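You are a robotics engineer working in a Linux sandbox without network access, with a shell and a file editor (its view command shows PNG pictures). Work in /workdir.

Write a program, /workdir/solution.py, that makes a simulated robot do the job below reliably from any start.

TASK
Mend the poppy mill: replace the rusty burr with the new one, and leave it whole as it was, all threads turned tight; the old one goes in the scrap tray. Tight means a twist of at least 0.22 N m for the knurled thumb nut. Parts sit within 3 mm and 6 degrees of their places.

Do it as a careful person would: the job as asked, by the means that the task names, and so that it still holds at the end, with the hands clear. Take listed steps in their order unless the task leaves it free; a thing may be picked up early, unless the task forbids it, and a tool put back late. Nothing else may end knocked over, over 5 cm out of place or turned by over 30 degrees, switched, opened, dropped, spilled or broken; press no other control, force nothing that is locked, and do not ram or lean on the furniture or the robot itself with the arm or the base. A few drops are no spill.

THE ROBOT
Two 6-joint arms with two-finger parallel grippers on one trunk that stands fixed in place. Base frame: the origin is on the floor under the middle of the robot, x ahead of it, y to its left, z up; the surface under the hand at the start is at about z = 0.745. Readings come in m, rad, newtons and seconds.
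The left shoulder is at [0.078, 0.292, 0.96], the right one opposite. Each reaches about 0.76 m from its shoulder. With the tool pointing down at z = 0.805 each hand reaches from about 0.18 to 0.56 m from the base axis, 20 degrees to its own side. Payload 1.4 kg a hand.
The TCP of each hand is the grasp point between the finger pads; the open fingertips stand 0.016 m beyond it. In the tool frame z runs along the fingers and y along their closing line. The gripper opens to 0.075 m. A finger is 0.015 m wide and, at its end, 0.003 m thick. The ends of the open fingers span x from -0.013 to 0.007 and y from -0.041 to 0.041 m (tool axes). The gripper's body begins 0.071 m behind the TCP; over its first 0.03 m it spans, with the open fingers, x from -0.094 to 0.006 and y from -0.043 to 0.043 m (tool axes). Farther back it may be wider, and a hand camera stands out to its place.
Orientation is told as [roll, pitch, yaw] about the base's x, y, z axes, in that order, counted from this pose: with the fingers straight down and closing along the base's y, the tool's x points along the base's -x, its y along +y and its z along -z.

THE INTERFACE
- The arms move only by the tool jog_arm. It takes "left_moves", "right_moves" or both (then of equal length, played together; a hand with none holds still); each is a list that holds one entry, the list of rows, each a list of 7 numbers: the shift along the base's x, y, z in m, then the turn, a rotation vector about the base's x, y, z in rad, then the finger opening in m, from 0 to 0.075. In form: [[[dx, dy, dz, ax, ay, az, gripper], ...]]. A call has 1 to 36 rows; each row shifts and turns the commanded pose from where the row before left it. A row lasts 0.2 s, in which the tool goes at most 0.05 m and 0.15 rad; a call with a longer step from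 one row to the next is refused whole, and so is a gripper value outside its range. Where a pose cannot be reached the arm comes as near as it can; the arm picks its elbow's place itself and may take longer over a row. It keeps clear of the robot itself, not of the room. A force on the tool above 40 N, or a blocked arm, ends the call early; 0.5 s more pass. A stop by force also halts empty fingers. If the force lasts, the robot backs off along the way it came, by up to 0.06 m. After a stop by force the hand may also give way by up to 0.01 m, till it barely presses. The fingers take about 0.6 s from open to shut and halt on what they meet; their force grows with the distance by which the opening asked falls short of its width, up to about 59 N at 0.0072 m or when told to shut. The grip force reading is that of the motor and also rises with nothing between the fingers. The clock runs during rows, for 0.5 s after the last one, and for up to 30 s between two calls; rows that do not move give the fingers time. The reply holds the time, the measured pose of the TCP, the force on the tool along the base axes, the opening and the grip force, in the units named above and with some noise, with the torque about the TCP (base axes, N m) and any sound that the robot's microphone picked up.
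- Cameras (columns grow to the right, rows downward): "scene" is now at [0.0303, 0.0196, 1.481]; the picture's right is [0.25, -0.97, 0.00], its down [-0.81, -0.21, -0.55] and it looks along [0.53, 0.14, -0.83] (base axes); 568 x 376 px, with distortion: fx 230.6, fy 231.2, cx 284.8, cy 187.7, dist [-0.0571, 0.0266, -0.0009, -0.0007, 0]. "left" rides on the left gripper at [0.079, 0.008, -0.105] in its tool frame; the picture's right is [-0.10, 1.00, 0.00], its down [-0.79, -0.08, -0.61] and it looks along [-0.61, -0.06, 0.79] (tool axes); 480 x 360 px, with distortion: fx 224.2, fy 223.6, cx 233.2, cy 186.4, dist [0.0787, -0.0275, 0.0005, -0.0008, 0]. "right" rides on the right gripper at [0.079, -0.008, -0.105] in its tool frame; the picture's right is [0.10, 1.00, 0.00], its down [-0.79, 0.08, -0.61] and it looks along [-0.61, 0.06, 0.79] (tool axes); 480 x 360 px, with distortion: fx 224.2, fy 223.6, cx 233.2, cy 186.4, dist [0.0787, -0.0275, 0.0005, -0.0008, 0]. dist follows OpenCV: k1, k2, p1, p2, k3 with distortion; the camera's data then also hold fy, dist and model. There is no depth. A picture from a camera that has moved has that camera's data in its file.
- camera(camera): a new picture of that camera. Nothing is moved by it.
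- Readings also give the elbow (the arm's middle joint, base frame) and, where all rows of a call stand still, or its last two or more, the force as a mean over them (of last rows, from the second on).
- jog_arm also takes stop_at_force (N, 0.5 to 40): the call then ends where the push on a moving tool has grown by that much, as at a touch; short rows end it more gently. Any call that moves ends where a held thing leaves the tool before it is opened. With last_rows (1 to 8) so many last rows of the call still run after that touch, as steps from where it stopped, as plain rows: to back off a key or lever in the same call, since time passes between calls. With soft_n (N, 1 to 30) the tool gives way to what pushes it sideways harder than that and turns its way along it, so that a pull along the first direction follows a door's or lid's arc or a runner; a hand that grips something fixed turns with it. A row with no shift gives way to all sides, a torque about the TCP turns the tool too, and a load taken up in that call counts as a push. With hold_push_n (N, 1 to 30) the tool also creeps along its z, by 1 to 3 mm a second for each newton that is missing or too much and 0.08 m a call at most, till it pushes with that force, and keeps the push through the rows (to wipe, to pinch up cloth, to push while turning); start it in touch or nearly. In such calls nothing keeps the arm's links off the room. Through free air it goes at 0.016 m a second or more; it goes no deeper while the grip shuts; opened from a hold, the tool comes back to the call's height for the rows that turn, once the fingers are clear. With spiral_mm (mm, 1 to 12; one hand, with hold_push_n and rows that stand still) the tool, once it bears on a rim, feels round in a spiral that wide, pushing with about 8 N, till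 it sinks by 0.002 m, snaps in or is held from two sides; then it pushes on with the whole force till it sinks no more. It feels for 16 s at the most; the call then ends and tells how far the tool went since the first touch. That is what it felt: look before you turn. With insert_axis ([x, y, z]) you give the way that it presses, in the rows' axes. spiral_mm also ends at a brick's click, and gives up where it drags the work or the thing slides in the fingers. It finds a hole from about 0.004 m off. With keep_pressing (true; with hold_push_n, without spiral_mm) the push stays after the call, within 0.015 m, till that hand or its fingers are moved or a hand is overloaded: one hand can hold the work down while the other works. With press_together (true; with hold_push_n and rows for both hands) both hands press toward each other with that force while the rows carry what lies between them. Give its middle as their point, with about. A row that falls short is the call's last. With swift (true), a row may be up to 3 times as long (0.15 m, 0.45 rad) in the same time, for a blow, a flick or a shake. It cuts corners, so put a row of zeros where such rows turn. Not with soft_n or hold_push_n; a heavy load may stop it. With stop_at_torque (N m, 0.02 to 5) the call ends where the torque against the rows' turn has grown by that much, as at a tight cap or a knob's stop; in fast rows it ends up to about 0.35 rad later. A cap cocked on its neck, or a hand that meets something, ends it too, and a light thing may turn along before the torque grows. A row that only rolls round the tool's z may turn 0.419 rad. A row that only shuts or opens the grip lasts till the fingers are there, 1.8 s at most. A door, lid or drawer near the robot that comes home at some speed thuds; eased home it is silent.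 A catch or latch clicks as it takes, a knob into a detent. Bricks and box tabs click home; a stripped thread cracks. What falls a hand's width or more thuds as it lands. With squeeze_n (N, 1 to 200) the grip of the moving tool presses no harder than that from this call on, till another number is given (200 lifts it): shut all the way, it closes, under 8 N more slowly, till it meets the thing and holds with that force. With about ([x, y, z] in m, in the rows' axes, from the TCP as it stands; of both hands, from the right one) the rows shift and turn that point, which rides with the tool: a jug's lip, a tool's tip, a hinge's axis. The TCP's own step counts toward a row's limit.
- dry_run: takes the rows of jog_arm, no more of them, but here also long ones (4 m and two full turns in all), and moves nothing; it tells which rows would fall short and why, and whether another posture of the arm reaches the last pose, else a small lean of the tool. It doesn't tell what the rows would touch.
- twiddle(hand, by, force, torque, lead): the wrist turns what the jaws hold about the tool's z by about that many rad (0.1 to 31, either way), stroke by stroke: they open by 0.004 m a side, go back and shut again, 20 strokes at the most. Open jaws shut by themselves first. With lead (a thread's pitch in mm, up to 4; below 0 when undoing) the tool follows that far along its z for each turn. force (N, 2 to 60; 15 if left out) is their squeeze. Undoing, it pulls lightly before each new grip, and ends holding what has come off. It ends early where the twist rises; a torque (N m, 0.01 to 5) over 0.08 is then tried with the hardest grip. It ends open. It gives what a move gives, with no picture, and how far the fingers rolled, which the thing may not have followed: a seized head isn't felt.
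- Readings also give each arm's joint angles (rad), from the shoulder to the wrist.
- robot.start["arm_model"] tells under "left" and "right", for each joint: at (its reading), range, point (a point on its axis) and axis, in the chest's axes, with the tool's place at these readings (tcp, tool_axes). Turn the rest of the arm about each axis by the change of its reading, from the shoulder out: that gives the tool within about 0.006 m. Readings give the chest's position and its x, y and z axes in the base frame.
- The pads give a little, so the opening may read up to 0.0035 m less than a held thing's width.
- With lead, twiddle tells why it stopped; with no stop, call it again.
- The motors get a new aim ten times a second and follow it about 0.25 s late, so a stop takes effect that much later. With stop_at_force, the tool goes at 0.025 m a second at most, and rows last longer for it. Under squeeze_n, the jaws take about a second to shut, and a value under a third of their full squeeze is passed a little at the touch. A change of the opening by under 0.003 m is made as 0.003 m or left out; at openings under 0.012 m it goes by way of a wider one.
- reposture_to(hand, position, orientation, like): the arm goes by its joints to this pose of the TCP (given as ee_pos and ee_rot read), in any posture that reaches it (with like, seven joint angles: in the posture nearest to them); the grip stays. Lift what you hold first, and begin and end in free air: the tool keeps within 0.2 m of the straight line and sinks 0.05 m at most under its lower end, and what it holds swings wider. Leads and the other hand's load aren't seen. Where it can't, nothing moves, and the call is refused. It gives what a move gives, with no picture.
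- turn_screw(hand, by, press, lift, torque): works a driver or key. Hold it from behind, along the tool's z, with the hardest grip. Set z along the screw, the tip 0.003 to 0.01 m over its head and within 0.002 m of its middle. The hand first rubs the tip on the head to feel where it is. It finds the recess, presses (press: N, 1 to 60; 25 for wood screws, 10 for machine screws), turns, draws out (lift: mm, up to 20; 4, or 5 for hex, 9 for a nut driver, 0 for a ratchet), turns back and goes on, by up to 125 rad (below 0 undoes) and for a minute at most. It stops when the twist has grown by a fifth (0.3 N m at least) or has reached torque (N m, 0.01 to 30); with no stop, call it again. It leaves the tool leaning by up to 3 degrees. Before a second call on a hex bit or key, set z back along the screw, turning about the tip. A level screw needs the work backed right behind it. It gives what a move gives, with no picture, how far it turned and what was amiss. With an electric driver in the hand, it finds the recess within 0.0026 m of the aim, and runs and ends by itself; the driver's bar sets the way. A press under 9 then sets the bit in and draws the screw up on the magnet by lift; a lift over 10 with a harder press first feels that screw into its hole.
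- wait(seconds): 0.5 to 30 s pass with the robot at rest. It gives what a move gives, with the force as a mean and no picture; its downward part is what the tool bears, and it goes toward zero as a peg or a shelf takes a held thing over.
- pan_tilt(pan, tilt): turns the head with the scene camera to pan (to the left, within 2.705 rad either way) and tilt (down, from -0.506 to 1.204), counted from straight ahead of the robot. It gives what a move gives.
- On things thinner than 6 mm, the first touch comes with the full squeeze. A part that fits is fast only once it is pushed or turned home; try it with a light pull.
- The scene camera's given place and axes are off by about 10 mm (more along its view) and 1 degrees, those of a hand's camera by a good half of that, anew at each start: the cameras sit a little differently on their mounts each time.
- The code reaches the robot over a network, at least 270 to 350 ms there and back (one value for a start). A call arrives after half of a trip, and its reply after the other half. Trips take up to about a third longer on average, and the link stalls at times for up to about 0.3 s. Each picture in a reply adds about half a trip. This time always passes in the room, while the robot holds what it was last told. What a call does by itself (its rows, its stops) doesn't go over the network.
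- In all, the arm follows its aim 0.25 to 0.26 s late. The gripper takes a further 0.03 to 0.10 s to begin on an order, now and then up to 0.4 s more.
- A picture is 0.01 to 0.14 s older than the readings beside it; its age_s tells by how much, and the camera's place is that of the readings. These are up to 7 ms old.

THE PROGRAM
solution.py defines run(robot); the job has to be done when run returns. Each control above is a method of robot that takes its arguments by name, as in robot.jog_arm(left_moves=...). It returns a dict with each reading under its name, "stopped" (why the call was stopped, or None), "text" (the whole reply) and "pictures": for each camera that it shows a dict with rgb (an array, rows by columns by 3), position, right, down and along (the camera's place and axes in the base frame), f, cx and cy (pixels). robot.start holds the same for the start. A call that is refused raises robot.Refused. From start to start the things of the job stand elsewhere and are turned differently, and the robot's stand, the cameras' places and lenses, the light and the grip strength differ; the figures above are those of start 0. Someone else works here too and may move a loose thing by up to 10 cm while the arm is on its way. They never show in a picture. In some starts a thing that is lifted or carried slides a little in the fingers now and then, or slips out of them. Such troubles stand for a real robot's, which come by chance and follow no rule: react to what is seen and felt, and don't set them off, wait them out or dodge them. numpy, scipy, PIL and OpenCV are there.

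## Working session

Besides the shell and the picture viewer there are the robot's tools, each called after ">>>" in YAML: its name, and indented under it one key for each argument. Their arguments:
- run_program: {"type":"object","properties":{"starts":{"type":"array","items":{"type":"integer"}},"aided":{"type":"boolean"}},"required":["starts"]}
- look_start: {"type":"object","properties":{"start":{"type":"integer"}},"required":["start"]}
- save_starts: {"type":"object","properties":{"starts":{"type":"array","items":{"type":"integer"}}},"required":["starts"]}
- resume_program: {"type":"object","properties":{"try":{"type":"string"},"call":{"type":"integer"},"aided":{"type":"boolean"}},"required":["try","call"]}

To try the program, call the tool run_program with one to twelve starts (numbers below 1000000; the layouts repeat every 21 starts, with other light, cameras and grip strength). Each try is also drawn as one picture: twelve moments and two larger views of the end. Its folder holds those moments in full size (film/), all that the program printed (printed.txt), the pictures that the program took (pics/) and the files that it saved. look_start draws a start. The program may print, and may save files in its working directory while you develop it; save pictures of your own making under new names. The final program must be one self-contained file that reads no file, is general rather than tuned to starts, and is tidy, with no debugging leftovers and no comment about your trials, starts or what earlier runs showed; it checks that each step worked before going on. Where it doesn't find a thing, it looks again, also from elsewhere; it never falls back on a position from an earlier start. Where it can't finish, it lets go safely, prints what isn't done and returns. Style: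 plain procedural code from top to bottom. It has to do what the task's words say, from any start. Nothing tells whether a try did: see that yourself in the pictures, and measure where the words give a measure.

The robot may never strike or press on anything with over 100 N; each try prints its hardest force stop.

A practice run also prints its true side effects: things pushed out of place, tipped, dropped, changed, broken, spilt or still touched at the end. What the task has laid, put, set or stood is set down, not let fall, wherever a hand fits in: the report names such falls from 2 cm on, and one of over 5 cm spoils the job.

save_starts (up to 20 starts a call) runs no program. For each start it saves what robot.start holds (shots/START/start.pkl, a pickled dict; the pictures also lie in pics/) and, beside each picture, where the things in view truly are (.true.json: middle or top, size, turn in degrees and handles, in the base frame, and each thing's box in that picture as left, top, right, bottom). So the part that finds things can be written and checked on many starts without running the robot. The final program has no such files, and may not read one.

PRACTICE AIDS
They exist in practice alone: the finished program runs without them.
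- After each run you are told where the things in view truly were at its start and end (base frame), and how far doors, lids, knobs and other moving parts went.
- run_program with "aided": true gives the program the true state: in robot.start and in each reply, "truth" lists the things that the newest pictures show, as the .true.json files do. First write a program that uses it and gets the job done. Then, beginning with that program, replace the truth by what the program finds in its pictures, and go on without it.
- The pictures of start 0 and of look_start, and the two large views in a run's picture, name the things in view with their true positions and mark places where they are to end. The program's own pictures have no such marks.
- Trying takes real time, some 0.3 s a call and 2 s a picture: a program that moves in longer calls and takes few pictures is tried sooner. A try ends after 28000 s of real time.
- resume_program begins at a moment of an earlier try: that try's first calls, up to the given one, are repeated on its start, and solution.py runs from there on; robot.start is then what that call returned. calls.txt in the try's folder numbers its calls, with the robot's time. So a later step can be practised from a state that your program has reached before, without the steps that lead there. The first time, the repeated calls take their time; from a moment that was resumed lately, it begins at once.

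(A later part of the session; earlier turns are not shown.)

```bash
cd /workdir && sed -n 331,800p src/d_steps.py
```

```text
def tray_lean():
    return tray_attitude(np.array([24, 30, 36, 42]) * DEG, 0.025)[1]


def handover_spots():
    """Spots, with the left hand's yaw, where that hand can leave the rusty burr and the right one can take it."""
    left, right = world.left, world.right
    left_lean, right_lean = held_lean(left) if left.part else -20 * DEG, tray_lean()
    for spot in free_spots(world.old, world.handover):
        if any(attitudes(right, world.old, spot, ahead(right, spot, [right_lean]))):
            for yaw, _ in attitudes(left, world.old, spot, laying(left, spot, left_lean)):
                yield spot, yaw


def take_over_rusty_burr():
    """Get the rusty burr into the right hand. Where that cannot reach it, the left one brings it nearer."""
    left, right, burr = world.left, world.right, world.old
    for _ in range(2):
        rest(left)
        calibrate(right, burr, 0.09, [(0, 10), (-30, 25)])
        gaze(right, world.tray.p, 0, 20 * DEG, 0.12)
        find_on_table(right, world.tray)
        if pick_up(right, burr, lambda: attitudes(right, burr, burr.p, ahead(right, burr.p, [tray_lean()]))):
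            sight_held(right, look(right))
            return
        rest(right)
        if pick_up(left, burr, lambda: any_attitude(left, burr)):
            set_down(left, *first(handover_spots(), "hand over the rusty burr"))
    raise Trouble("the right hand cannot reach the rusty burr")


def scrap_rusty_burr():
    arm, burr, tray = world.right, world.old, world.tray
    if not in_tray(burr):
        take_over_rusty_burr()
        for _ in range(4):
            aimed_at, yaw = tray.p, tray_attitude([held_lean(arm)], 0.0)[0]
            travel(arm, *held_pose(arm, tray.p + 0.045 * UP, yaw))
            find_on_table(arm, tray)
            if norm(tray.p - aimed_at) < 0.015:
                break
        go_exactly(arm, *held_pose(arm, tray.p + 0.016 * UP, yaw), 1.5 * MM, step=0.02)
        set_down(arm, tray.p + TRAY_FLOOR * UP, yaw)
    if not in_tray(burr):
        raise Trouble("the rusty burr is not in the scrap tray")
    burr.place = "tray"
    rest(arm)


# ---------------------------------------------------------------- building the mill up

def keyed_yaw(part):
    """The yaw that a part has to have on the mill, and the turn after which it looks the same."""
    if part is world.new:
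        return yaw_of(world.foot.R), np.pi
    if part is world.runner:
        return world.crank_yaw, np.pi
    if part is world.hopper:
        return yaw_of(world.runner.R), 2 * np.pi
    return None


def fetch(part, yaw, lean):
    """Pick a part up so that it suits the mill with the hand in the given attitude. Where it
    cannot be taken like that as it lies, first lay it somewhere better."""
    arm, key = world.left, keyed_yaw(part)

    def suitable():
        choices = sideways(arm, part.p, [lean])
        if key:
            choices = [(yaw + yaw_of(part.R) - key[0] + extra + slack * DEG, lean)
                       for slack in (0, 5, -5) for extra in np.arange(0, 6, key[1])]
            choices.sort(key=lambda choice: wrap(choice[0] - bearing(arm, part.p)) < 0)
        return attitudes(arm, part, part.p, choices if part.p[0] < 0.46 else [])

    def better_spots():
        for spot in free_spots(part, part.p):
            for next_yaw, _ in attitudes(arm, part, spot, sideways(arm, spot, [lean])[:2]):
                choices = ahead(arm, spot, [held_lean(arm)])
                if key:
                    lay = next_yaw - yaw + key[0] - yaw_of(part.R) + yaw_of(arm.R)
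                    choices = [(lay + extra, held_lean(arm)) for extra in np.arange(0, 6, key[1])]
                for lay_yaw, _ in attitudes(arm, part, spot, choices):
                    yield spot, lay_yaw

    for _ in range(3):
        if pick_up(arm, part, suitable):
            return
        if not pick_up(arm, part, lambda: any_attitude(arm, part)):
            break
        view = look(arm)
        if sight_held(arm, view) and part is world.new:
            measure_held_yaw(view)
        set_down(arm, *first(better_spots(), f"lay the {part.name} within reach"))
    raise Trouble(f"the {part.name} is out of reach")


def measure_held_yaw(view):
    arm = world.left
    if measure_yaw(view, arm.part, 15 * DEG):
        arm.hold_R = arm.R.T @ arm.part.R


def thread_on(part, yaw):
    """Get the held part over the tip of the axle: look at both, then feel round the best guess."""
    arm, foot = world.left, world.foot
    radius = part.bands[:, 2].max()
    offsets = [(radius + 0.014) * heading(yaw)] + [(radius + 0.025) * heading(yaw + side * np.pi / 2) for side in (1, -1)]
    poses = [held_pose(arm, foot.p + offset + (AXLE_TOP + 0.009) * UP, yaw) for offset in offsets + [np.zeros(3)]]
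    travel(arm, *first((pose for pose in poses if joints_for(arm, *pose)[1] > 0.01), "reach the axle"))
    view = check_mill(arm)
    if part is world.new:
        measure_yaw(masked(view, [part, altered(mill_shape(), bands=mill_shape().bands[-1:])]), foot, 15 * DEG)
    if part in (world.new, world.runner):
        measure_held_yaw(view)
    above = (AXLE_TOP + 0.006) * UP
    go(arm, *held_pose(arm, foot.p + above + 0.002 * UP, yaw), step=0.02)
    for offset in np.r_[np.zeros((2, 3)), circle(6) * 1.7 * MM, circle(10) * 3.2 * MM]:
        for _ in range(2):
            check_mill(arm)
            miss = foot.p + offset + above - part.p
            if norm(miss) > 0.005 or norm(part.R[:2, 2]) > 2 * DEG:
                go(arm, *held_pose(arm, foot.p + offset + above, yaw), step=0.01)
            nudge(arm, arm.p + foot.p + offset + above - part.p, 0.5 * MM, 2.5 * MM)
            if norm(miss[:2]) < 0.004:
                break
        for _ in range(4):
            height = part.p[2]
            dip(arm, max(height - AXLE_TOP, 0) + 0.007, push=2.5)
            if part.p[2] > height - MM or part.p[2] < AXLE_TOP - 0.005:
                break
        if part.p[2] < AXLE_TOP - 0.005:
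            return
        dip(arm, part.p[2] - above[2], push=-1)
    raise Trouble(f"the {part.name} does not go onto the axle")


def lower(height, yaw):
    """Slide the held part down the axle, to about a height, till it bears on something."""
    arm = world.left
    if arm.part.p[2] > height + 0.016:
        go(arm, *held_pose(arm, world.foot.p + (height + 0.008) * UP, yaw), step=0.015, free=False)
    go(arm, *held_pose(arm, world.foot.p + height * UP, yaw), step=0.004, push=3)
    press(arm, 8)


def try_on_pins(seat, yaw):
    """Hold the part above its pins, turn it to a yaw and work it down. Gives the height at which it stays."""
    arm, above = world.left, world.foot.p + (seat + PIN + 0.008) * UP
    rising = arm.part.p[2] < above[2]
    go(arm, *held_pose(arm, above, yaw_of(arm.R)), step=0.005 if rising else 0.015, push=-3 * rising, free=False)
    go(arm, *held_pose(arm, above, yaw), free=False)
    lower(seat + 0.002, yaw)
    rock(arm, 12)
    press(arm, 8)
    return arm.part.p[2]


def drop_onto_pins(seat, yaw):
    """The held part is first set on top of its pins, turned out of line, so that the drop onto them
    can be told from that height."""
    arm, above = world.left, world.foot.p + (seat + PIN + 0.008) * UP
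    rooms = {extra: joints_for(arm, *held_pose(arm, above, yaw + extra * DEG))[1] for extra in (0, 3, -3, 6, -6, 9, -9, 14, -14)}
    on_pins = try_on_pins(seat, yaw + max((14, -14), key=rooms.get) * DEG)
    for extra in (extra * DEG for extra, room in rooms.items() if room > -0.03):
        height = try_on_pins(seat, yaw + extra)
        if height < on_pins - 0.6 * PIN:
            return
        on_pins = max(on_pins, height)
    raise Trouble(f"the {arm.part.name} does not drop onto its pins")


def slide_home(part, seat):
    arm, key = world.left, keyed_yaw(part)
    yaw = yaw_of(arm.R) + (wrap(key[0] - yaw_of(part.R), key[1]) if key else 0)
    if part in (world.new, world.hopper):
        return drop_onto_pins(seat, yaw)
    lower(seat, yaw)
    for push in (16, 24, 30):
        if part.p[2] < seat + 0.006 and (part is not world.cap or world.cap_fast):
            return
        rock(arm, push)
    raise Trouble(f"the {part.name} does not go home")


def roll_nut_over():
    """Turn the held nut over on the table, in two quarter turns of the hand. In between it stands
    on its rim, with an open finger on each side."""
    arm, nut = world.left, world.nut
    forth, back = 39 * DEG, -43 * DEG
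    spot, yaw = first(((spot, yaw) for spot in free_spots(nut, nut.p) for yaw, _ in sideways(arm, spot, [0])
                       if all(any(attitudes(arm, nut, spot, [(yaw, lean)])) for lean in (back, forth, held_lean(arm)))),
                      "turn the nut over")
    set_down(arm, spot, yaw)
    grip = nut.p + NUT_GRIP * UP
    for height, lean in ((nut.width / 2, back), (NUT_GRIP, -forth)):
        go(arm, grip + 0.01 * UP, attitude(yaw, forth))
        reach_down(arm, grip, attitude(yaw, forth), 2 * MM)
        if not grasp(arm, nut):
            raise Trouble("the nut cannot be turned over")
        go(arm, grip + 0.025 * UP, arm.R, step=0.015, free=False)
        go(arm, grip + 0.025 * UP, attitude(yaw, lean))
        go(arm, np.r_[grip[:2], height - MM], attitude(yaw, lean), step=0.008, push=2.5)
        press(arm, 5)
        release(arm, "table", arm.p * [1, 1, 0])
        grip = nut.p + (nut.width / 2 + 0.003) * UP - 0.005 * heading(yaw)
    go(arm, arm.p + 0.04 * UP, attitude(yaw, -20 * DEG))
    find_on_table(arm, nut)


def put_on(part):
    """Put a part on the mill. One that has slipped down the axle is gripped there and set home.
    A nut that sinks past the start of its thread is upside down."""
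    arm, seat = world.left, loose_seat(part)
    if part.place == "mill":
        grip_on_mill(part)
    else:
        yaw, lean = mill_attitude(part)
        fetch(part, yaw, lean)
        thread_on(part, yaw)
    slide_home(part, seat)
    if part is world.nut and part.p[2] < seat - 0.005:
        lift_clear(part, yaw_of(arm.R))
        roll_nut_over()
        raise Trouble("the nut was upside down")
    release(arm, "mill", world.foot.p + seat * UP)
    go(arm, above_seat(part), arm.R, step=0.02)
    view = check_mill(arm)
    if part is world.runner:
        part.R = turn(world.crank_yaw * UP)
        measure_yaw(view, part, 20 * DEG)


def twist(arm):
    """The clockwise torque on what the hand holds, from how far the wrist falls short of its aim."""
    return STIFFNESS[5] * (arm.side * (arm.q + arm.bias - arm.command)[5] - arm.friction[5])


def screw_down():
    arm, nut = world.left, world.nut
    low, high, lean = nut_strokes()
    reach_nut(lean)
    turns, felt = FREE_TURNS - (nut.p[2] - nut.seat) / PITCH, 0.0
    while turns < FREE_TURNS + 3:
        grip_nut(high, lean)
        yaw = high
        while yaw > low + 0.01:
            safe = 2 * np.pi * (FREE_TURNS - 0.9 - turns)
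            step = min(yaw - low, 0.25 if felt > 0.16 else max(safe, 0.8))
            yaw, turns = yaw - step, turns + step / (2 * np.pi)
            nut.p = np.r_[nut.p[:2], max(nut.p[2] - PITCH * step / (2 * np.pi), nut.seat)]
            swing(arm, nut.p + NUT_GRIP * UP, yaw, lean, 0.3, free=False)
            if turns > FREE_TURNS - 1:
                send(arm, [arm.command])
            felt = max(twist(arm), felt * (turns > FREE_TURNS - 0.5))
            if felt > TWIST:
                set_fingers(arm, opening_for(nut))
                if turns < FREE_TURNS - 2:
                    raise Trouble("the nut binds too high up")
                nut.p = world.foot.p + nut.seat * UP
                return
    raise Trouble("the nut does not get tight")


def finish():
    gaze(world.left, world.foot.p + 0.08 * UP, 0, 15 * DEG, 0.2)
    check_mill(world.left)
    rest(world.left)


# ---------------------------------------------------------------- when a step goes wrong

def on_axle(part):
    return norm((part.p - world.foot.p)[:2]) < 0.007 and part.p[2] < AXLE_TOP


def empty_hand(arm):
    """Set down what the hand holds, on the mill if it is nearly home there, and take the hand away."""
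    part = arm.part
    if part and on_axle(part) and part.p[2] < loose_seat(part) + 0.015:
        press(arm, 5)
        release(arm, "mill", world.foot.p + loose_seat(part) * UP)
    elif part:
        if on_axle(part):
            lift_clear(part, yaw_of(arm.R))
        set_down(arm, *first(parking(arm, part, arm.p), f"set down the {part.name}"))
    set_fingers(arm, max(arm.width, 0.062))
    rest(arm)
    settle(arm)


def let_go(arm):
    """Lower what the hand holds until it bears on anything, open the fingers and take the hand away."""
    for _ in range(10):
        height = arm.p[2]
        if arm.part:
            dip(arm, 0.02, push=4)
        if arm.p[2] > height - 0.005:
            break
    arm.part = None
    set_fingers(arm, WIDE_OPEN)
    rest(arm)


def find_mill():
    """Look at the mill afresh, as it may have been moved or turned. Gives the view."""
    arm = world.left
    gaze(arm, world.foot.p + 0.05 * UP, 0, 10 * DEG, 0.22)
    view = find_on_table(arm, world.foot)
    if world.hopper.place == "mill":
        find_crank([view])
    return view


def find_on_axle(view, part):
    """Whether a lost part has slid down the axle, onto its seat or onto the tips of the pins there."""
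    doubt = np.diag(np.repeat([1.5 * MM, 0.002], 3) ** 2)
    share, height = max((fit(view, altered(part, p=world.foot.p + height * UP, R=np.eye(3), extras=[]), doubt)[0], height)
                        for height in loose_seat(part) + np.array([0, PIN]))
    if share < 0.65:
        return False
    part.place, part.p, part.R = "mill", world.foot.p + height * UP, turn(yaw_of(part.R) * UP)
    world.stack.append(part)
    if part is world.hopper:
        find_crank([view])
    return True


def find_fallen(part):
    """Look for a lost part on the table, first under where it was last."""
    arm, under = part.holder or world.left, part.p * [1, 1, 0]
    spots = sorted(np.mgrid[0.28:0.56:0.26, -0.24:0.54:0.25, 0:1].reshape(3, -1).T, key=lambda spot: norm(spot - under))
    for spot, yaw, reach in [(under, 0, 0.06), (under, 70, 0.12), (under, -70, 0.12)] + [(spot, 0, 0.16) for spot in spots]:
        part.p, part.R, part.doubt = spot, turn(yaw_of(part.R) * UP), 0.02
        if spot[1] * arm.side < -0.15:
            rest(arm)
            arm = world.left if arm is world.right else world.right
        gaze(arm, spot, yaw * DEG, 5 * DEG, 0.21)
        view = look(arm)
        if (part is world.hopper and sight_tipped(view, reach)) or sight(arm, view, part, reach):
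            part.place = "table"
            return rest(arm)
    part.p = under
    raise Trouble(f"the {part.name} cannot be found")


def stand_hopper_up():
    arm, hopper = world.left, world.hopper
    if not pick_up(arm, hopper, lambda: any_attitude(arm, hopper)):
        raise Trouble("the tipped hopper is out of reach")
    sight_held(arm, look(arm))
    park(hopper, hopper.p)


def recover():
    """Get back to a known state, with the hands empty and every part found."""
    for arm in sorted((world.left, world.right), key=lambda arm: arm.part is None):
        empty_hand(arm)
    if world.crank_yaw is not None:
        view = find_mill()
        for part in world.things:
            if part.place == "lost" and not (norm((part.p - world.foot.p)[:2]) < 0.03 and find_on_axle(view, part)):
                find_fallen(part)
        if world.hopper.R[2, 2] < np.cos(TIPPED / 2):
            stand_hopper_up()


# ---------------------------------------------------------------- the job

def set_up(robot):
    world.robot = robot
    world.left, world.right = make_arm(robot.start, "left", 1), make_arm(robot.start, "right", -1)
    make_things()
    read(robot.start)
    for arm in (world.left, world.right):
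        arm.command = arm.q
        p, R, _ = forward(arm, arm.q)
        view = make_view(robot.start["pictures"][arm.name])
        arm.camera_p, arm.camera_R = R.T @ (view.p - p) - GRIP_POINT, R.T @ view.R
        arm.stated_camera_R = arm.camera_R


def survey():
    rest(world.right)
    rest(world.left)
    world.crank_yaw = None
    find_from_head([world.foot, world.new, world.tray])
    world.foot.R, world.new.doubt, world.tray.doubt = np.eye(3), 0.015, 0.015
    move_mill(world.foot.p)
    world.board = world.new.p
    find_crank(calibrate(world.left, world.foot, 0.195, [(0, 10), (-55, 12), (-105, -12), (50, 12), (105, -20)]))
    world.crank_yaw = yaw_of(world.hopper.R)
    world.handover = np.array([0.3, -0.08, 0.0])
    world.handover = first(handover_spots(), "hand over the rusty burr")[0]


def plan():
    """The steps of the job, each with what it acts on and the words for it."""
    parts = [world.runner, world.hopper, world.collar, world.nut, world.cap]
    steps = [(survey, [], "finding the things")]
    steps += [(take_off, [part], f"taking off the {part.name}") for part in parts[::-1] + [world.old]]
    steps += [(scrap_rusty_burr, [], "putting the rusty burr in the scrap tray")]
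    steps += [(put_on, [part], f"putting on the {part.name}") for part in [world.new] + parts]
    steps.insert(-1, (screw_down, [], "turning the nut tight"))
    return steps + [(finish, [], "checking the mill")]


def attempt(step, parts):
    """Do a step, up to six times. Tells whether it worked."""
    world.body_margin = 0.0
    for number in range(6):
        try:
            if number:
                recover()
            step(*parts)
            return True
        except (Trouble, world.robot.Refused, np.linalg.LinAlgError) as trouble:
            print(f"Trouble: {trouble}.")
    return False


def give_up(undone):
    print("Not done: " + ", ".join(undone) + ".")
    for arm in sorted((world.left, world.right), key=lambda arm: arm.part is None):
        for way_out in (empty_hand, let_go, let_go):
            try:
                way_out(arm)
                break
            except (Trouble, world.robot.Refused, np.linalg.LinAlgError) as trouble:
                print(f"The {arm.name} hand is not clear yet: {trouble}.")


def run(robot):
    set_up(robot)
    steps = plan()
    for number, (step, parts, _) in enumerate(steps):
        if not attempt(step, parts):
            give_up([words for _, _, words in steps[number:]])
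            return
    print("The mill is mended and the rusty burr is in the scrap tray.")
```

```bash
cd /workdir && python -c "import dev;open('solution.py','w').write(dev.source())" && python -m py_compile solution.py && (python -m pyflakes solution.py 2>/dev/null; grep -n "open(\|import \|truth" solution.py) ; mkdir -p versions && cp solution.py versions/v1.py; wc solution.py
```

```text
10:from types import SimpleNamespace
12:import cv2
13:import numpy as np
14:from numpy.linalg import inv, norm, solve
15:from scipy.spatial.transform import Rotation
 1795 10713 79696 solution.py
```

>>> run_program:
  starts: [100,101,102,103,104,105,106,107,108,109,110,111]
  aided: false

```text
start 100: the program ran to its end; ended at 799 s after 445 calls; force stops 0; side effects: none; picture: runs/045_start100/film.png
truly, at the start (base frame, m): poppy mill foot middle [0.453, 0.112, 0.821], turned -82.0 degrees; new burr middle [0.519, 0.317, 0.757], turned 3.0 degrees; dark runner middle [0.453, 0.112, 0.809], turned -82.0 degrees; brass hopper middle [0.453, 0.112, 0.837], turned -82.0 degrees; mill crank middle [0.457, 0.079, 0.868], turned -82.0 degrees; thrust collar middle [0.453, 0.112, 0.867], turned -82.0 degrees; knurled thumb nut middle [0.453, 0.112, 0.88], turned -82.0 degrees; axle cap middle [0.453, 0.112, 0.896], turned -82.0 degrees; rusty burr middle [0.453, 0.112, 0.793], turned -82.0 degrees; scrap top [0.5, -0.057, 0.749], turned -77.0 degrees; scrap tray middle [0.5, -0.057, 0.756], turned -77.0 degrees; spares board middle [0.517, 0.33, 0.75], turned -100.0 degrees
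truly, at the end (base frame, m): poppy mill foot middle [0.453, 0.112, 0.821], turned -82.0 degrees; new burr middle [0.452, 0.112, 0.793], turned -82.0 degrees; dark runner middle [0.452, 0.113, 0.809], turned -78.0 degrees; brass hopper middle [0.452, 0.113, 0.837], turned -76.0 degrees; mill crank middle [0.46, 0.08, 0.868], turned -77.0 degrees; thrust collar middle [0.452, 0.113, 0.867], turned -95.0 degrees; knurled thumb nut middle [0.453, 0.112, 0.88], turned -83.0 degrees; axle cap middle [0.453, 0.112, 0.896], turned -82.0 degrees; rusty burr middle [0.503, -0.058, 0.755], turned -129.0 degrees; scrap top [0.5, -0.057, 0.749], turned -77.0 degrees; serviette middle [0.544, -0.413, 0.766], its own corners [[0.512, -0.391, 0.746], [0.52, -0.498, 0.746], [0.634, -0.413, 0.757], [0.534, -0.316, 0.746]], 22% lying open; spares board middle [0.517, 0.33, 0.75], turned -100.0 degrees; blue shorts middle [0.589, 0.625, 0.78], its own corners (two of the hem, then the upper outer ends) [[0.548, 0.633, 0.746], [0.56, 0.534, 0.746], [0.671, 0.524, 0.75], [0.702, 0.653, 0.748]], the middle of its top edge [0.618, 0.561, 0.746], 18% lying open
The mill is mended and the rusty burr is in the scrap tray.

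start 101: the program ran to its end; ended at 1065 s after 629 calls; force stops 0; side effects: none; picture: runs/045_start101/film.png
truly, at the start (base frame, m): poppy mill foot middle [0.522, 0.173, 0.821], turned -101.0 degrees; new burr middle [0.563, 0.379, 0.757], turned -42.0 degrees; dark runner middle [0.522, 0.173, 0.809], turned -101.0 degrees; brass hopper middle [0.522, 0.173, 0.837], turned -101.0 degrees; mill crank middle [0.516, 0.14, 0.868], turned -101.0 degrees; thrust collar middle [0.522, 0.173, 0.867], turned -101.0 degrees; knurled thumb nut middle [0.522, 0.173, 0.88], turned -101.0 degrees; axle cap middle [0.522, 0.173, 0.896], turned -101.0 degrees; rusty burr middle [0.522, 0.173, 0.793], turned -101.0 degrees; scrap top [0.564, -0.051, 0.749], turned -115.0 degrees; serviette middle [0.594, -0.363, 0.766], its own corners [[0.562, -0.341, 0.746], [0.571, -0.447, 0.746], [0.684, -0.363, 0.757], [0.584, -0.266, 0.746]], 22% lying open; scrap tray middle [0.564, -0.051, 0.756], turned -115.0 degrees; spares board middle [0.576, 0.382, 0.75], turned -58.0 degrees
truly, at the end (base frame, m): poppy mill foot middle [0.522, 0.173, 0.821], turned -101.0 degrees; new burr middle [0.522, 0.173, 0.793], turned -99.0 degrees; dark runner middle [0.522, 0.174, 0.809], turned -102.0 degrees; brass hopper middle [0.522, 0.174, 0.837], turned -101.0 degrees; mill crank middle [0.514, 0.141, 0.868], turned -104.0 degrees; thrust collar middle [0.523, 0.174, 0.867], turned -120.0 degrees; knurled thumb nut middle [0.522, 0.173, 0.88], turned -103.0 degrees; axle cap middle [0.522, 0.173, 0.896], turned -102.0 degrees; rusty burr middle [0.564, -0.055, 0.755], turned 168.0 degrees; scrap top [0.564, -0.051, 0.749], turned -115.0 degrees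; spares board middle [0.576, 0.382, 0.75], turned -58.0 degrees; serviette middle [0.594, -0.363, 0.766], its own corners [[0.562, -0.341, 0.746], [0.571, -0.447, 0.746], [0.684, -0.363, 0.757], [0.584, -0.266, 0.746]], 22% lying open
Trouble: the runner slipped out of the fingers.
The mill is mended and the rusty burr is in the scrap tray.

start 102: the program ran to its end; ended at 1113 s after 640 calls; force stops 0; side effects: none; picture: runs/045_start102/film.png
truly, at the start (base frame, m): poppy mill foot middle [0.442, 0.154, 0.821], turned -100.0 degrees; new burr middle [0.526, 0.353, 0.757], turned -96.0 degrees; dark runner middle [0.442, 0.154, 0.809], turned -100.0 degrees; brass hopper middle [0.442, 0.154, 0.837], turned -100.0 degrees; mill crank middle [0.436, 0.122, 0.868], turned -100.0 degrees; thrust collar middle [0.442, 0.154, 0.867], turned -100.0 degrees; knurled thumb nut middle [0.442, 0.154, 0.88], turned -100.0 degrees; axle cap middle [0.442, 0.154, 0.896], turned -100.0 degrees; rusty burr middle [0.442, 0.154, 0.793], turned -100.0 degrees; scrap top [0.51, -0.009, 0.749], turned -84.0 degrees; spares board middle [0.524, 0.33, 0.75], turned -95.0 degrees; scrap tray middle [0.51, -0.009, 0.756], turned -84.0 degrees
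truly, at the end (base frame, m): poppy mill foot middle [0.442, 0.154, 0.821], turned -101.0 degrees; new burr middle [0.442, 0.154, 0.793], turned -99.0 degrees; dark runner middle [0.442, 0.155, 0.809], turned -96.0 degrees; brass hopper middle [0.441, 0.155, 0.837], turned -95.0 degrees; mill crank middle [0.437, 0.122, 0.868], turned -97.0 degrees; thrust collar middle [0.442, 0.155, 0.867], turned -91.0 degrees; knurled thumb nut middle [0.442, 0.154, 0.88], turned -92.0 degrees; axle cap middle [0.442, 0.154, 0.896], turned -90.0 degrees; rusty burr middle [0.513, -0.011, 0.755], turned -149.0 degrees; scrap top [0.51, -0.009, 0.749], turned -84.0 degrees; serviette middle [0.544, -0.363, 0.766], its own corners [[0.512, -0.341, 0.746], [0.52, -0.448, 0.746], [0.634, -0.363, 0.757], [0.534, -0.266, 0.746]], 22% lying open; spares board middle [0.524, 0.33, 0.75], turned -95.0 degrees; blue shorts middle [0.589, 0.675, 0.78], its own corners (two of the hem, then the upper outer ends) [[0.548, 0.683, 0.746], [0.56, 0.584, 0.746], [0.671, 0.574, 0.75], [0.702, 0.703, 0.748]], the middle of its top edge [0.618, 0.611, 0.746], 18% lying open
Trouble: the cap does not go onto the axle.
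The mill is mended and the rusty burr is in the scrap tray.

start 103: the program ran to its end; ended at 885 s after 485 calls; force stops 0; side effects: none; picture: runs/045_start103/film.png
truly, at the start (base frame, m): poppy mill foot middle [0.466, 0.15, 0.821], turned -126.0 degrees; new burr middle [0.552, 0.376, 0.757], turned -95.0 degrees; dark runner middle [0.466, 0.15, 0.809], turned -126.0 degrees; brass hopper middle [0.466, 0.15, 0.837], turned -126.0 degrees; mill crank middle [0.446, 0.123, 0.868], turned -126.0 degrees; thrust collar middle [0.466, 0.15, 0.867], turned -126.0 degrees; knurled thumb nut middle [0.466, 0.15, 0.88], turned -126.0 degrees; axle cap middle [0.466, 0.15, 0.896], turned -126.0 degrees; rusty burr middle [0.466, 0.15, 0.793], turned -126.0 degrees; scrap top [0.533, -0.072, 0.749], turned -78.0 degrees; serviette middle [0.544, -0.363, 0.766], its own corners [[0.512, -0.341, 0.746], [0.521, -0.447, 0.746], [0.634, -0.363, 0.757], [0.534, -0.266, 0.746]], 22% lying open; scrap tray middle [0.533, -0.072, 0.756], turned -78.0 degrees; spares board middle [0.552, 0.376, 0.75], turned -95.0 degrees
truly, at the end (base frame, m): poppy mill foot middle [0.466, 0.15, 0.821], turned -126.0 degrees; new burr middle [0.465, 0.15, 0.793], turned -127.0 degrees; dark runner middle [0.466, 0.15, 0.809], turned -124.0 degrees; brass hopper middle [0.465, 0.15, 0.837], turned -125.0 degrees; mill crank middle [0.445, 0.123, 0.868], turned -127.0 degrees; thrust collar middle [0.466, 0.15, 0.867], turned -133.0 degrees; knurled thumb nut middle [0.466, 0.15, 0.88], turned -117.0 degrees; axle cap middle [0.466, 0.15, 0.896], turned -125.0 degrees; rusty burr middle [0.535, -0.074, 0.755], turned 180.0 degrees; scrap top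 [0.534, -0.072, 0.749], turned -78.0 degrees; serviette middle [0.544, -0.363, 0.766], its own corners [[0.512, -0.341, 0.746], [0.521, -0.447, 0.746], [0.634, -0.363, 0.757], [0.534, -0.266, 0.746]], 22% lying open; spares board middle [0.552, 0.376, 0.75], turned -95.0 degrees
The mill is mended and the rusty burr is in the scrap tray.

start 104: the program ran to its end; ended at 883 s after 474 calls; force stops 0; side effects: none; picture: runs/045_start104/film.png
truly, at the start (base frame, m): poppy mill foot middle [0.432, 0.026, 0.821], turned -113.0 degrees; new burr middle [0.53, 0.221, 0.757], turned 77.0 degrees; dark runner middle [0.432, 0.026, 0.809], turned -113.0 degrees; brass hopper middle [0.432, 0.026, 0.837], turned -113.0 degrees; mill crank middle [0.419, -0.005, 0.868], turned -113.0 degrees; thrust collar middle [0.432, 0.026, 0.867], turned -113.0 degrees; knurled thumb nut middle [0.432, 0.026, 0.88], turned -113.0 degrees; axle cap middle [0.432, 0.026, 0.896], turned -113.0 degrees; rusty burr middle [0.432, 0.026, 0.793], turned -113.0 degrees; scrap top [0.527, -0.205, 0.749], turned -61.0 degrees; scrap tray middle [0.527, -0.205, 0.756], turned -61.0 degrees; spares board middle [0.529, 0.23, 0.75], turned -60.0 degrees
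truly, at the end (base frame, m): poppy mill foot middle [0.432, 0.026, 0.821], turned -113.0 degrees; new burr middle [0.432, 0.027, 0.793], turned 67.0 degrees; dark runner middle [0.432, 0.026, 0.809], turned -112.0 degrees; brass hopper middle [0.432, 0.027, 0.837], turned -111.0 degrees; mill crank middle [0.419, -0.004, 0.868], turned -113.0 degrees; thrust collar middle [0.432, 0.026, 0.867], turned -121.0 degrees; knurled thumb nut middle [0.432, 0.026, 0.88], turned -94.0 degrees; axle cap middle [0.432, 0.026, 0.896], turned -112.0 degrees; rusty burr middle [0.528, -0.207, 0.755], turned -176.0 degrees; scrap top [0.527, -0.205, 0.749], turned -61.0 degrees; serviette middle [0.544, -0.463, 0.766], its own corners [[0.512, -0.441, 0.746], [0.52, -0.548, 0.746], [0.634, -0.463, 0.757], [0.534, -0.366, 0.746]], 22% lying open; blue shorts middle [0.589, 0.575, 0.78], its own corners (two of the hem, then the upper outer ends) [[0.548, 0.583, 0.746], [0.56, 0.484, 0.746], [0.671, 0.474, 0.75], [0.702, 0.603, 0.748]], the middle of its top edge [0.618, 0.511, 0.746], 18% lying open; spares board middle [0.529, 0.23, 0.75], turned -60.0 degrees; scrap tray middle [0.527, -0.205, 0.756], turned -61.0 degrees
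The mill is mended and the rusty burr is in the scrap tray.

start 105: the program ran to its end; ended at 845 s after 471 calls; force stops 0; side effects: none; picture: runs/045_start105/film.png
truly, at the start (base frame, m): poppy mill foot middle [0.441, 0.165, 0.821], turned -83.0 degrees; new burr middle [0.528, 0.369, 0.757], turned -105.0 degrees; dark runner middle [0.441, 0.165, 0.809], turned -83.0 degrees; brass hopper middle [0.441, 0.165, 0.837], turned -83.0 degrees; mill crank middle [0.445, 0.131, 0.868], turned -83.0 degrees; knurled thumb nut middle [0.441, 0.165, 0.88], turned -83.0 degrees; axle cap middle [0.441, 0.165, 0.896], turned -83.0 degrees; rusty burr middle [0.441, 0.165, 0.793], turned -83.0 degrees; scrap top [0.543, -0.088, 0.749], turned -113.0 degrees; serviette middle [0.544, -0.363, 0.766], its own corners [[0.512, -0.341, 0.746], [0.521, -0.447, 0.746], [0.634, -0.363, 0.757], [0.534, -0.266, 0.746]], 22% lying open; scrap tray middle [0.543, -0.088, 0.756], turned -113.0 degrees; spares board middle [0.528, 0.369, 0.75], turned -105.0 degrees
truly, at the end (base frame, m): poppy mill foot middle [0.441, 0.165, 0.821], turned -83.0 degrees; new burr middle [0.441, 0.165, 0.793], turned 97.0 degrees; dark runner middle [0.441, 0.165, 0.809], turned -76.0 degrees; brass hopper middle [0.441, 0.165, 0.837], turned -74.0 degrees; mill crank middle [0.45, 0.133, 0.868], turned -75.0 degrees; thrust collar middle [0.442, 0.165, 0.867], turned -87.0 degrees; knurled thumb nut middle [0.441, 0.165, 0.88], turned -70.0 degrees; axle cap middle [0.441, 0.165, 0.896], turned -84.0 degrees; rusty burr middle [0.547, -0.087, 0.755], turned -143.0 degrees; scrap top [0.543, -0.088, 0.749], turned -113.0 degrees; spares board middle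 [0.528, 0.369, 0.75], turned -105.0 degrees; serviette middle [0.544, -0.363, 0.766], its own corners [[0.512, -0.341, 0.746], [0.521, -0.447, 0.746], [0.634, -0.363, 0.757], [0.534, -0.266, 0.746]], 22% lying open
The mill is mended and the rusty burr is in the scrap tray.

start 106: the program ran to its end; ended at 837 s after 462 calls; force stops 0; side effects: none; picture: runs/045_start106/film.png
truly, at the start (base frame, m): poppy mill foot middle [0.456, 0.171, 0.821], turned -109.0 degrees; new burr middle [0.5, 0.398, 0.757], turned -30.0 degrees; dark runner middle [0.456, 0.171, 0.809], turned -109.0 degrees; brass hopper middle [0.456, 0.171, 0.837], turned -109.0 degrees; mill crank middle [0.445, 0.14, 0.868], turned -109.0 degrees; thrust collar middle [0.456, 0.171, 0.867], turned -109.0 degrees; knurled thumb nut middle [0.456, 0.171, 0.88], turned -109.0 degrees; axle cap middle [0.456, 0.171, 0.896], turned -109.0 degrees; rusty burr middle [0.456, 0.171, 0.793], turned -109.0 degrees; scrap top [0.504, -0.092, 0.749], turned -102.0 degrees; serviette middle [0.544, -0.363, 0.766], its own corners [[0.512, -0.341, 0.746], [0.521, -0.447, 0.746], [0.634, -0.363, 0.757], [0.534, -0.266, 0.746]], 22% lying open; scrap tray middle [0.504, -0.092, 0.756], turned -102.0 degrees; spares board middle [0.527, 0.38, 0.75], turned -79.0 degrees
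truly, at the end (base frame, m): poppy mill foot middle [0.456, 0.171, 0.821], turned -109.0 degrees; new burr middle [0.456, 0.171, 0.793], turned -108.0 degrees; dark runner middle [0.456, 0.172, 0.809], turned -107.0 degrees; brass hopper middle [0.455, 0.171, 0.837], turned -107.0 degrees; mill crank middle [0.445, 0.14, 0.868], turned -109.0 degrees; thrust collar middle [0.456, 0.171, 0.867], turned -115.0 degrees; knurled thumb nut middle [0.456, 0.171, 0.88], turned -97.0 degrees; axle cap middle [0.456, 0.171, 0.896], turned -109.0 degrees; rusty burr middle [0.507, -0.094, 0.755], turned -164.0 degrees; scrap top [0.504, -0.092, 0.749], turned -102.0 degrees; serviette middle [0.544, -0.363, 0.766], its own corners [[0.512, -0.341, 0.746], [0.521, -0.447, 0.746], [0.634, -0.363, 0.757], [0.534, -0.266, 0.746]], 22% lying open; spares board middle [0.526, 0.383, 0.75], turned -71.0 degrees
The mill is mended and the rusty burr is in the scrap tray.

start 107: the program ran to its end; ended at 1142 s after 636 calls; force stops 0; side effects: none; picture: runs/045_start107/film.png
truly, at the start (base frame, m): poppy mill foot middle [0.309, 0.132, 0.821], turned -77.0 degrees; new burr middle [0.524, 0.298, 0.757], turned -91.0 degrees; dark runner middle [0.309, 0.132, 0.809], turned -77.0 degrees; brass hopper middle [0.309, 0.132, 0.837], turned -77.0 degrees; mill crank middle [0.317, 0.1, 0.868], turned -77.0 degrees; thrust collar middle [0.309, 0.132, 0.867], turned -77.0 degrees; knurled thumb nut middle [0.309, 0.132, 0.88], turned -77.0 degrees; axle cap middle [0.309, 0.132, 0.896], turned -77.0 degrees; rusty burr middle [0.309, 0.132, 0.793], turned -77.0 degrees; scrap top [0.498, -0.145, 0.749], turned -95.0 degrees; spares board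 middle [0.524, 0.298, 0.75], turned -91.0 degrees; scrap tray middle [0.498, -0.145, 0.756], turned -95.0 degrees
truly, at the end (base frame, m): poppy mill foot middle [0.309, 0.132, 0.821], turned -77.0 degrees; new burr middle [0.309, 0.133, 0.793], turned -77.0 degrees; dark runner middle [0.31, 0.133, 0.809], turned -76.0 degrees; brass hopper middle [0.309, 0.133, 0.837], turned -74.0 degrees; mill crank middle [0.318, 0.101, 0.868], turned -76.0 degrees; knurled thumb nut middle [0.309, 0.132, 0.88], turned -71.0 degrees; rusty burr middle [0.5, -0.145, 0.755], turned -128.0 degrees; scrap top [0.498, -0.145, 0.749], turned -95.0 degrees; serviette middle [0.544, -0.413, 0.766], its own corners [[0.512, -0.391, 0.746], [0.52, -0.498, 0.746], [0.634, -0.413, 0.757], [0.534, -0.316, 0.746]], 22% lying open; spares board middle [0.524, 0.298, 0.75], turned -91.0 degrees
Trouble: the cap slipped out of the fingers.
Trouble: the cap does not go home.
Trouble: the cap cannot be gripped.
Trouble: the cap cannot be gripped.
Trouble: the cap cannot be gripped.
Trouble: the cap cannot be gripped.
Not done: putting on the cap, checking the mill.

start 108: the program ran to its end; ended at 805 s after 452 calls; force stops 0; side effects: none; picture: runs/045_start108/film.png
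truly, at the start (base frame, m): poppy mill foot middle [0.486, 0.23, 0.821], turned -114.0 degrees; new burr middle [0.553, 0.46, 0.757], turned 147.0 degrees; dark runner middle [0.486, 0.23, 0.809], turned -114.0 degrees; brass hopper middle [0.486, 0.23, 0.837], turned -114.0 degrees; mill crank middle [0.473, 0.199, 0.868], turned -114.0 degrees; thrust collar middle [0.486, 0.23, 0.867], turned -114.0 degrees; knurled thumb nut middle [0.486, 0.23, 0.88], turned -114.0 degrees; axle cap middle [0.486, 0.23, 0.896], turned -114.0 degrees; rusty burr middle [0.486, 0.23, 0.793], turned -114.0 degrees; scrap top [0.496, -0.053, 0.749], turned -81.0 degrees; serviette middle [0.544, -0.313, 0.766], its own corners [[0.512, -0.291, 0.746], [0.521, -0.397, 0.746], [0.634, -0.313, 0.757], [0.534, -0.216, 0.746]], 22% lying open; scrap tray middle [0.496, -0.053, 0.756], turned -81.0 degrees; spares board middle [0.528, 0.442, 0.75], turned -105.0 degrees
truly, at the end (base frame, m): poppy mill foot middle [0.486, 0.23, 0.821], turned -114.0 degrees; new burr middle [0.486, 0.23, 0.793], turned 64.0 degrees; dark runner middle [0.486, 0.229, 0.809], turned -114.0 degrees; brass hopper middle [0.486, 0.23, 0.837], turned -114.0 degrees; mill crank middle [0.472, 0.2, 0.868], turned -116.0 degrees; thrust collar middle [0.487, 0.23, 0.867], turned -122.0 degrees; knurled thumb nut middle [0.486, 0.23, 0.88], turned -91.0 degrees; axle cap middle [0.486, 0.23, 0.896], turned -114.0 degrees; rusty burr middle [0.5, -0.054, 0.755], turned -178.0 degrees; scrap top [0.496, -0.053, 0.749], turned -81.0 degrees; spares board middle [0.528, 0.442, 0.75], turned -105.0 degrees; serviette middle [0.544, -0.313, 0.766], its own corners [[0.512, -0.291, 0.746], [0.521, -0.397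, 0.746], [0.634, -0.313, 0.757], [0.534, -0.216, 0.746]], 22% lying open
The mill is mended and the rusty burr is in the scrap tray.

start 109: the program ran to its end; ended at 998 s after 597 calls; force stops 0; side effects: none; picture: runs/045_start109/film.png
truly, at the start (base frame, m): poppy mill foot middle [0.456, 0.07, 0.821], turned -70.0 degrees; new burr middle [0.541, 0.294, 0.757], turned -143.0 degrees; dark runner middle [0.456, 0.07, 0.809], turned -70.0 degrees; brass hopper middle [0.456, 0.07, 0.837], turned -70.0 degrees; mill crank middle [0.468, 0.038, 0.868], turned -70.0 degrees; thrust collar middle [0.456, 0.07, 0.867], turned -70.0 degrees; knurled thumb nut middle [0.456, 0.07, 0.88], turned -70.0 degrees; axle cap middle [0.456, 0.07, 0.896], turned -70.0 degrees; rusty burr middle [0.456, 0.07, 0.793], turned -70.0 degrees; scrap top [0.506, -0.124, 0.749], turned -77.0 degrees; scrap tray middle [0.506, -0.124, 0.756], turned -77.0 degrees; spares board middle [0.52, 0.3, 0.75], turned -89.0 degrees
truly, at the end (base frame, m): poppy mill foot middle [0.456, 0.07, 0.821], turned -70.0 degrees; new burr middle [0.456, 0.07, 0.793], turned 111.0 degrees; dark runner middle [0.456, 0.07, 0.809], turned -69.0 degrees; brass hopper middle [0.456, 0.07, 0.837], turned -67.0 degrees; mill crank middle [0.467, 0.039, 0.868], turned -70.0 degrees; thrust collar middle [0.456, 0.07, 0.867], turned -82.0 degrees; knurled thumb nut middle [0.456, 0.07, 0.88], turned -74.0 degrees; axle cap middle [0.456, 0.07, 0.896], turned -67.0 degrees; rusty burr middle [0.509, -0.13, 0.755], turned -127.0 degrees; scrap top [0.508, -0.129, 0.749], turned -76.0 degrees; serviette middle [0.544, -0.413, 0.766], its own corners [[0.512, -0.391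, 0.746], [0.52, -0.498, 0.746], [0.634, -0.413, 0.757], [0.534, -0.316, 0.746]], 22% lying open; spares board middle [0.52, 0.3, 0.75], turned -89.0 degrees; blue shorts middle [0.589, 0.625, 0.78], its own corners (two of the hem, then the upper outer ends) [[0.548, 0.633, 0.746], [0.56, 0.534, 0.746], [0.671, 0.524, 0.75], [0.702, 0.653, 0.748]], the middle of its top edge [0.618, 0.561, 0.746], 18% lying open
The mill is mended and the rusty burr is in the scrap tray.

start 110: the program ran to its end; ended at 932 s after 533 calls; force stops 0; side effects: none; picture: runs/045_start110/film.png
truly, at the start (base frame, m): poppy mill foot middle [0.505, 0.133, 0.821], turned -103.0 degrees; new burr middle [0.534, 0.309, 0.757], turned -107.0 degrees; dark runner middle [0.505, 0.133, 0.809], turned -103.0 degrees; brass hopper middle [0.505, 0.133, 0.837], turned -103.0 degrees; mill crank middle [0.497, 0.101, 0.868], turned -103.0 degrees; thrust collar middle [0.505, 0.133, 0.867], turned -103.0 degrees; knurled thumb nut middle [0.505, 0.133, 0.88], turned -103.0 degrees; axle cap middle [0.505, 0.133, 0.896], turned -103.0 degrees; rusty burr middle [0.505, 0.133, 0.793], turned -103.0 degrees; scrap top [0.536, -0.087, 0.749], turned -65.0 degrees; scrap tray middle [0.536, -0.087, 0.756], turned -65.0 degrees; spares board middle [0.534, 0.309, 0.75], turned -107.0 degrees
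truly, at the end (base frame, m): poppy mill foot middle [0.504, 0.134, 0.821], turned -103.0 degrees; new burr middle [0.505, 0.134, 0.793], turned -102.0 degrees; dark runner middle [0.505, 0.134, 0.809], turned -102.0 degrees; brass hopper middle [0.504, 0.134, 0.837], turned -102.0 degrees; mill crank middle [0.496, 0.102, 0.868], turned -104.0 degrees; thrust collar middle [0.505, 0.134, 0.867], turned -106.0 degrees; knurled thumb nut middle [0.504, 0.134, 0.88], turned -87.0 degrees; axle cap middle [0.504, 0.134, 0.896], turned -102.0 degrees; rusty burr middle [0.539, -0.088, 0.755], turned -175.0 degrees; scrap top [0.536, -0.087, 0.749], turned -65.0 degrees; serviette middle [0.544, -0.363, 0.766], its own corners [[0.512, -0.341, 0.746], [0.52, -0.448, 0.746], [0.634, -0.363, 0.757], [0.534, -0.266, 0.746]], 22% lying open; spares board middle [0.534, 0.31, 0.75], turned -107.0 degrees
The mill is mended and the rusty burr is in the scrap tray.

start 111: the program ran to its end; ended at 894 s after 491 calls; force stops 0; side effects: none; picture: runs/045_start111/film.png
truly, at the start (base frame, m): poppy mill foot middle [0.473, 0.163, 0.821], turned -121.0 degrees; new burr middle [0.507, 0.335, 0.757], turned 135.0 degrees; dark runner middle [0.473, 0.163, 0.809], turned -121.0 degrees; brass hopper middle [0.473, 0.163, 0.837], turned -121.0 degrees; mill crank middle [0.456, 0.134, 0.868], turned -121.0 degrees; thrust collar middle [0.473, 0.163, 0.867], turned -121.0 degrees; knurled thumb nut middle [0.473, 0.163, 0.88], turned -121.0 degrees; axle cap middle [0.473, 0.163, 0.896], turned -121.0 degrees; rusty burr middle [0.473, 0.163, 0.793], turned -121.0 degrees; scrap top [0.501, -0.065, 0.749], turned -74.0 degrees; serviette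 middle [0.544, -0.363, 0.766], its own corners [[0.512, -0.341, 0.746], [0.521, -0.447, 0.746], [0.634, -0.363, 0.757], [0.534, -0.266, 0.746]], 22% lying open; scrap tray middle [0.501, -0.065, 0.756], turned -74.0 degrees; spares board middle [0.522, 0.337, 0.75], turned -89.0 degrees
truly, at the end (base frame, m): poppy mill foot middle [0.473, 0.163, 0.821], turned -121.0 degrees; new burr middle [0.473, 0.163, 0.793], turned 57.0 degrees; dark runner middle [0.473, 0.163, 0.809], turned -122.0 degrees; brass hopper middle [0.473, 0.162, 0.837], turned -123.0 degrees; mill crank middle [0.454, 0.135, 0.868], turned -125.0 degrees; thrust collar middle [0.474, 0.162, 0.867], turned -133.0 degrees; knurled thumb nut middle [0.473, 0.163, 0.88], turned -99.0 degrees; axle cap middle [0.473, 0.163, 0.896], turned -118.0 degrees; rusty burr middle [0.503, -0.067, 0.755], turned -174.0 degrees; scrap top [0.501, -0.065, 0.749], turned -74.0 degrees; serviette middle [0.544, -0.363, 0.766], its own corners [[0.512, -0.341, 0.746], [0.521, -0.447, 0.746], [0.634, -0.363, 0.757], [0.534, -0.266, 0.746]], 22% lying open; spares board middle [0.522, 0.337, 0.75], turned -89.0 degrees
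The mill is mended and the rusty burr is in the scrap tray.
```

View /workdir/runs/045_start107/film.png

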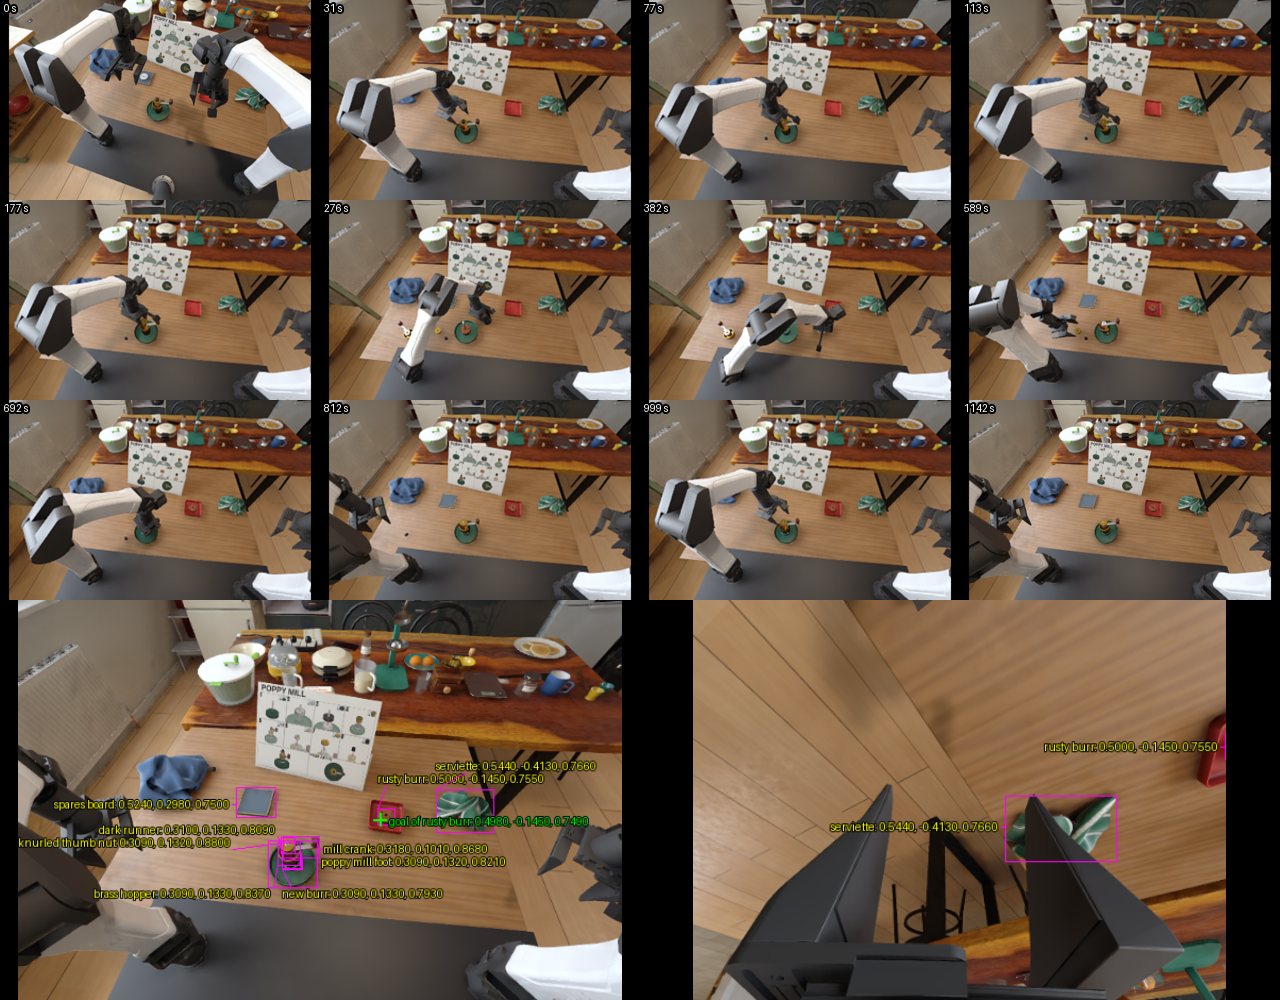

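```bash
cd /workdir; ls runs/045_start107 runs/045_start107/pics | head -30; ls runs/045_start107/pics | wc -l; tail -n 150 runs/045_start107/calls.txt | cut -c1-150 | head -40; cat margins.py
```

```text
runs/045_start107:
calls.txt
film
film.png
pics
printed.txt
solution.py

runs/045_start107/pics:
000_left.json
000_left.png
000_right.json
000_right.png
000_scene.json
000_scene.png
005_scene.json
005_scene.png
008_left.json
008_left.png
009_left.json
009_left.png
011_left.json
011_left.png
014_left.json
014_left.png
017_left.json
017_left.png
019_left.json
019_left.png
022_left.json
202
487 880.7 s jog_arm
488 881.0 s camera
489 882.7 s jog_arm
490 883.7 s jog_arm
491 884.8 s jog_arm
492 885.1 s camera
493 886.3 s jog_arm
494 887.3 s jog_arm
495 889.4 s jog_arm
496 891.0 s jog_arm
497 892.6 s jog_arm
498 893.0 s camera
499 895.2 s jog_arm
500 896.2 s jog_arm
501 897.2 s jog_arm
502 898.3 s jog_arm
503 899.4 s jog_arm
504 900.5 s jog_arm
505 900.8 s camera
506 902.2 s jog_arm
507 903.2 s jog_arm
508 905.2 s jog_arm
509 906.8 s jog_arm
510 908.1 s jog_arm
511 909.3 s jog_arm
512 912.6 s jog_arm
513 915.9 s jog_arm
514 919.1 s jog_arm
515 920.7 s jog_arm
516 921.9 s jog_arm
517 923.4 s jog_arm
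518 924.5 s jog_arm
519 927.8 s jog_arm
520 933.0 s jog_arm
521 934.1 s jog_arm
522 935.3 s jog_arm
523 940.7 s jog_arm
524 943.6 s jog_arm
525 944.0 s camera
526 948.0 s jog_arm
import sys,glob,re,numpy as np
for d in sorted(sum([glob.glob(f'runs/{a}_*') for a in sys.argv[1:]],[])):
    L=open(d+'/log.txt').read().split('\n'); T='\n'.join(L)
    tries=[];on=False
    for l in L:
        if '> thread_on' in l: on=True; tries.append([l.split()[4][:3],1])
        elif '> slide_home' in l or 'EXC' in l: on=False
        elif on and 'drive push -1 ' in l: tries[-1][1]+=1
    sh=[float(x) for x in re.findall(r'mill True share=([\d.]+)',T)]; tb=[float(x) for x in re.findall(r'table True share=([\d.]+)',T)]
    tw=re.findall(r'twist ([\d.]+) Tz (\S+)',T)
    print(d[5:].ljust(13),'axle',' '.join(f'{a}{b}' for a,b in tries),'| mill min %.2f F%d'%(min(sh),T.count('mill False')),'| table min %.2f F%d'%(min(tb),T.count('table False')),'| heldF',T.count('held False'),'graspF',T.count('grasp False'),'camF',T.count('camera False'),'yaw0',len(re.findall(r'yaw 0\.0 ',T)),'pins',T.count('pins:'),'rock',T.count('> rock')-T.count('pins:'),'| tw',tw[-1:] , set(re.findall(r'heard: ([a-z, ]+)',T)))
```

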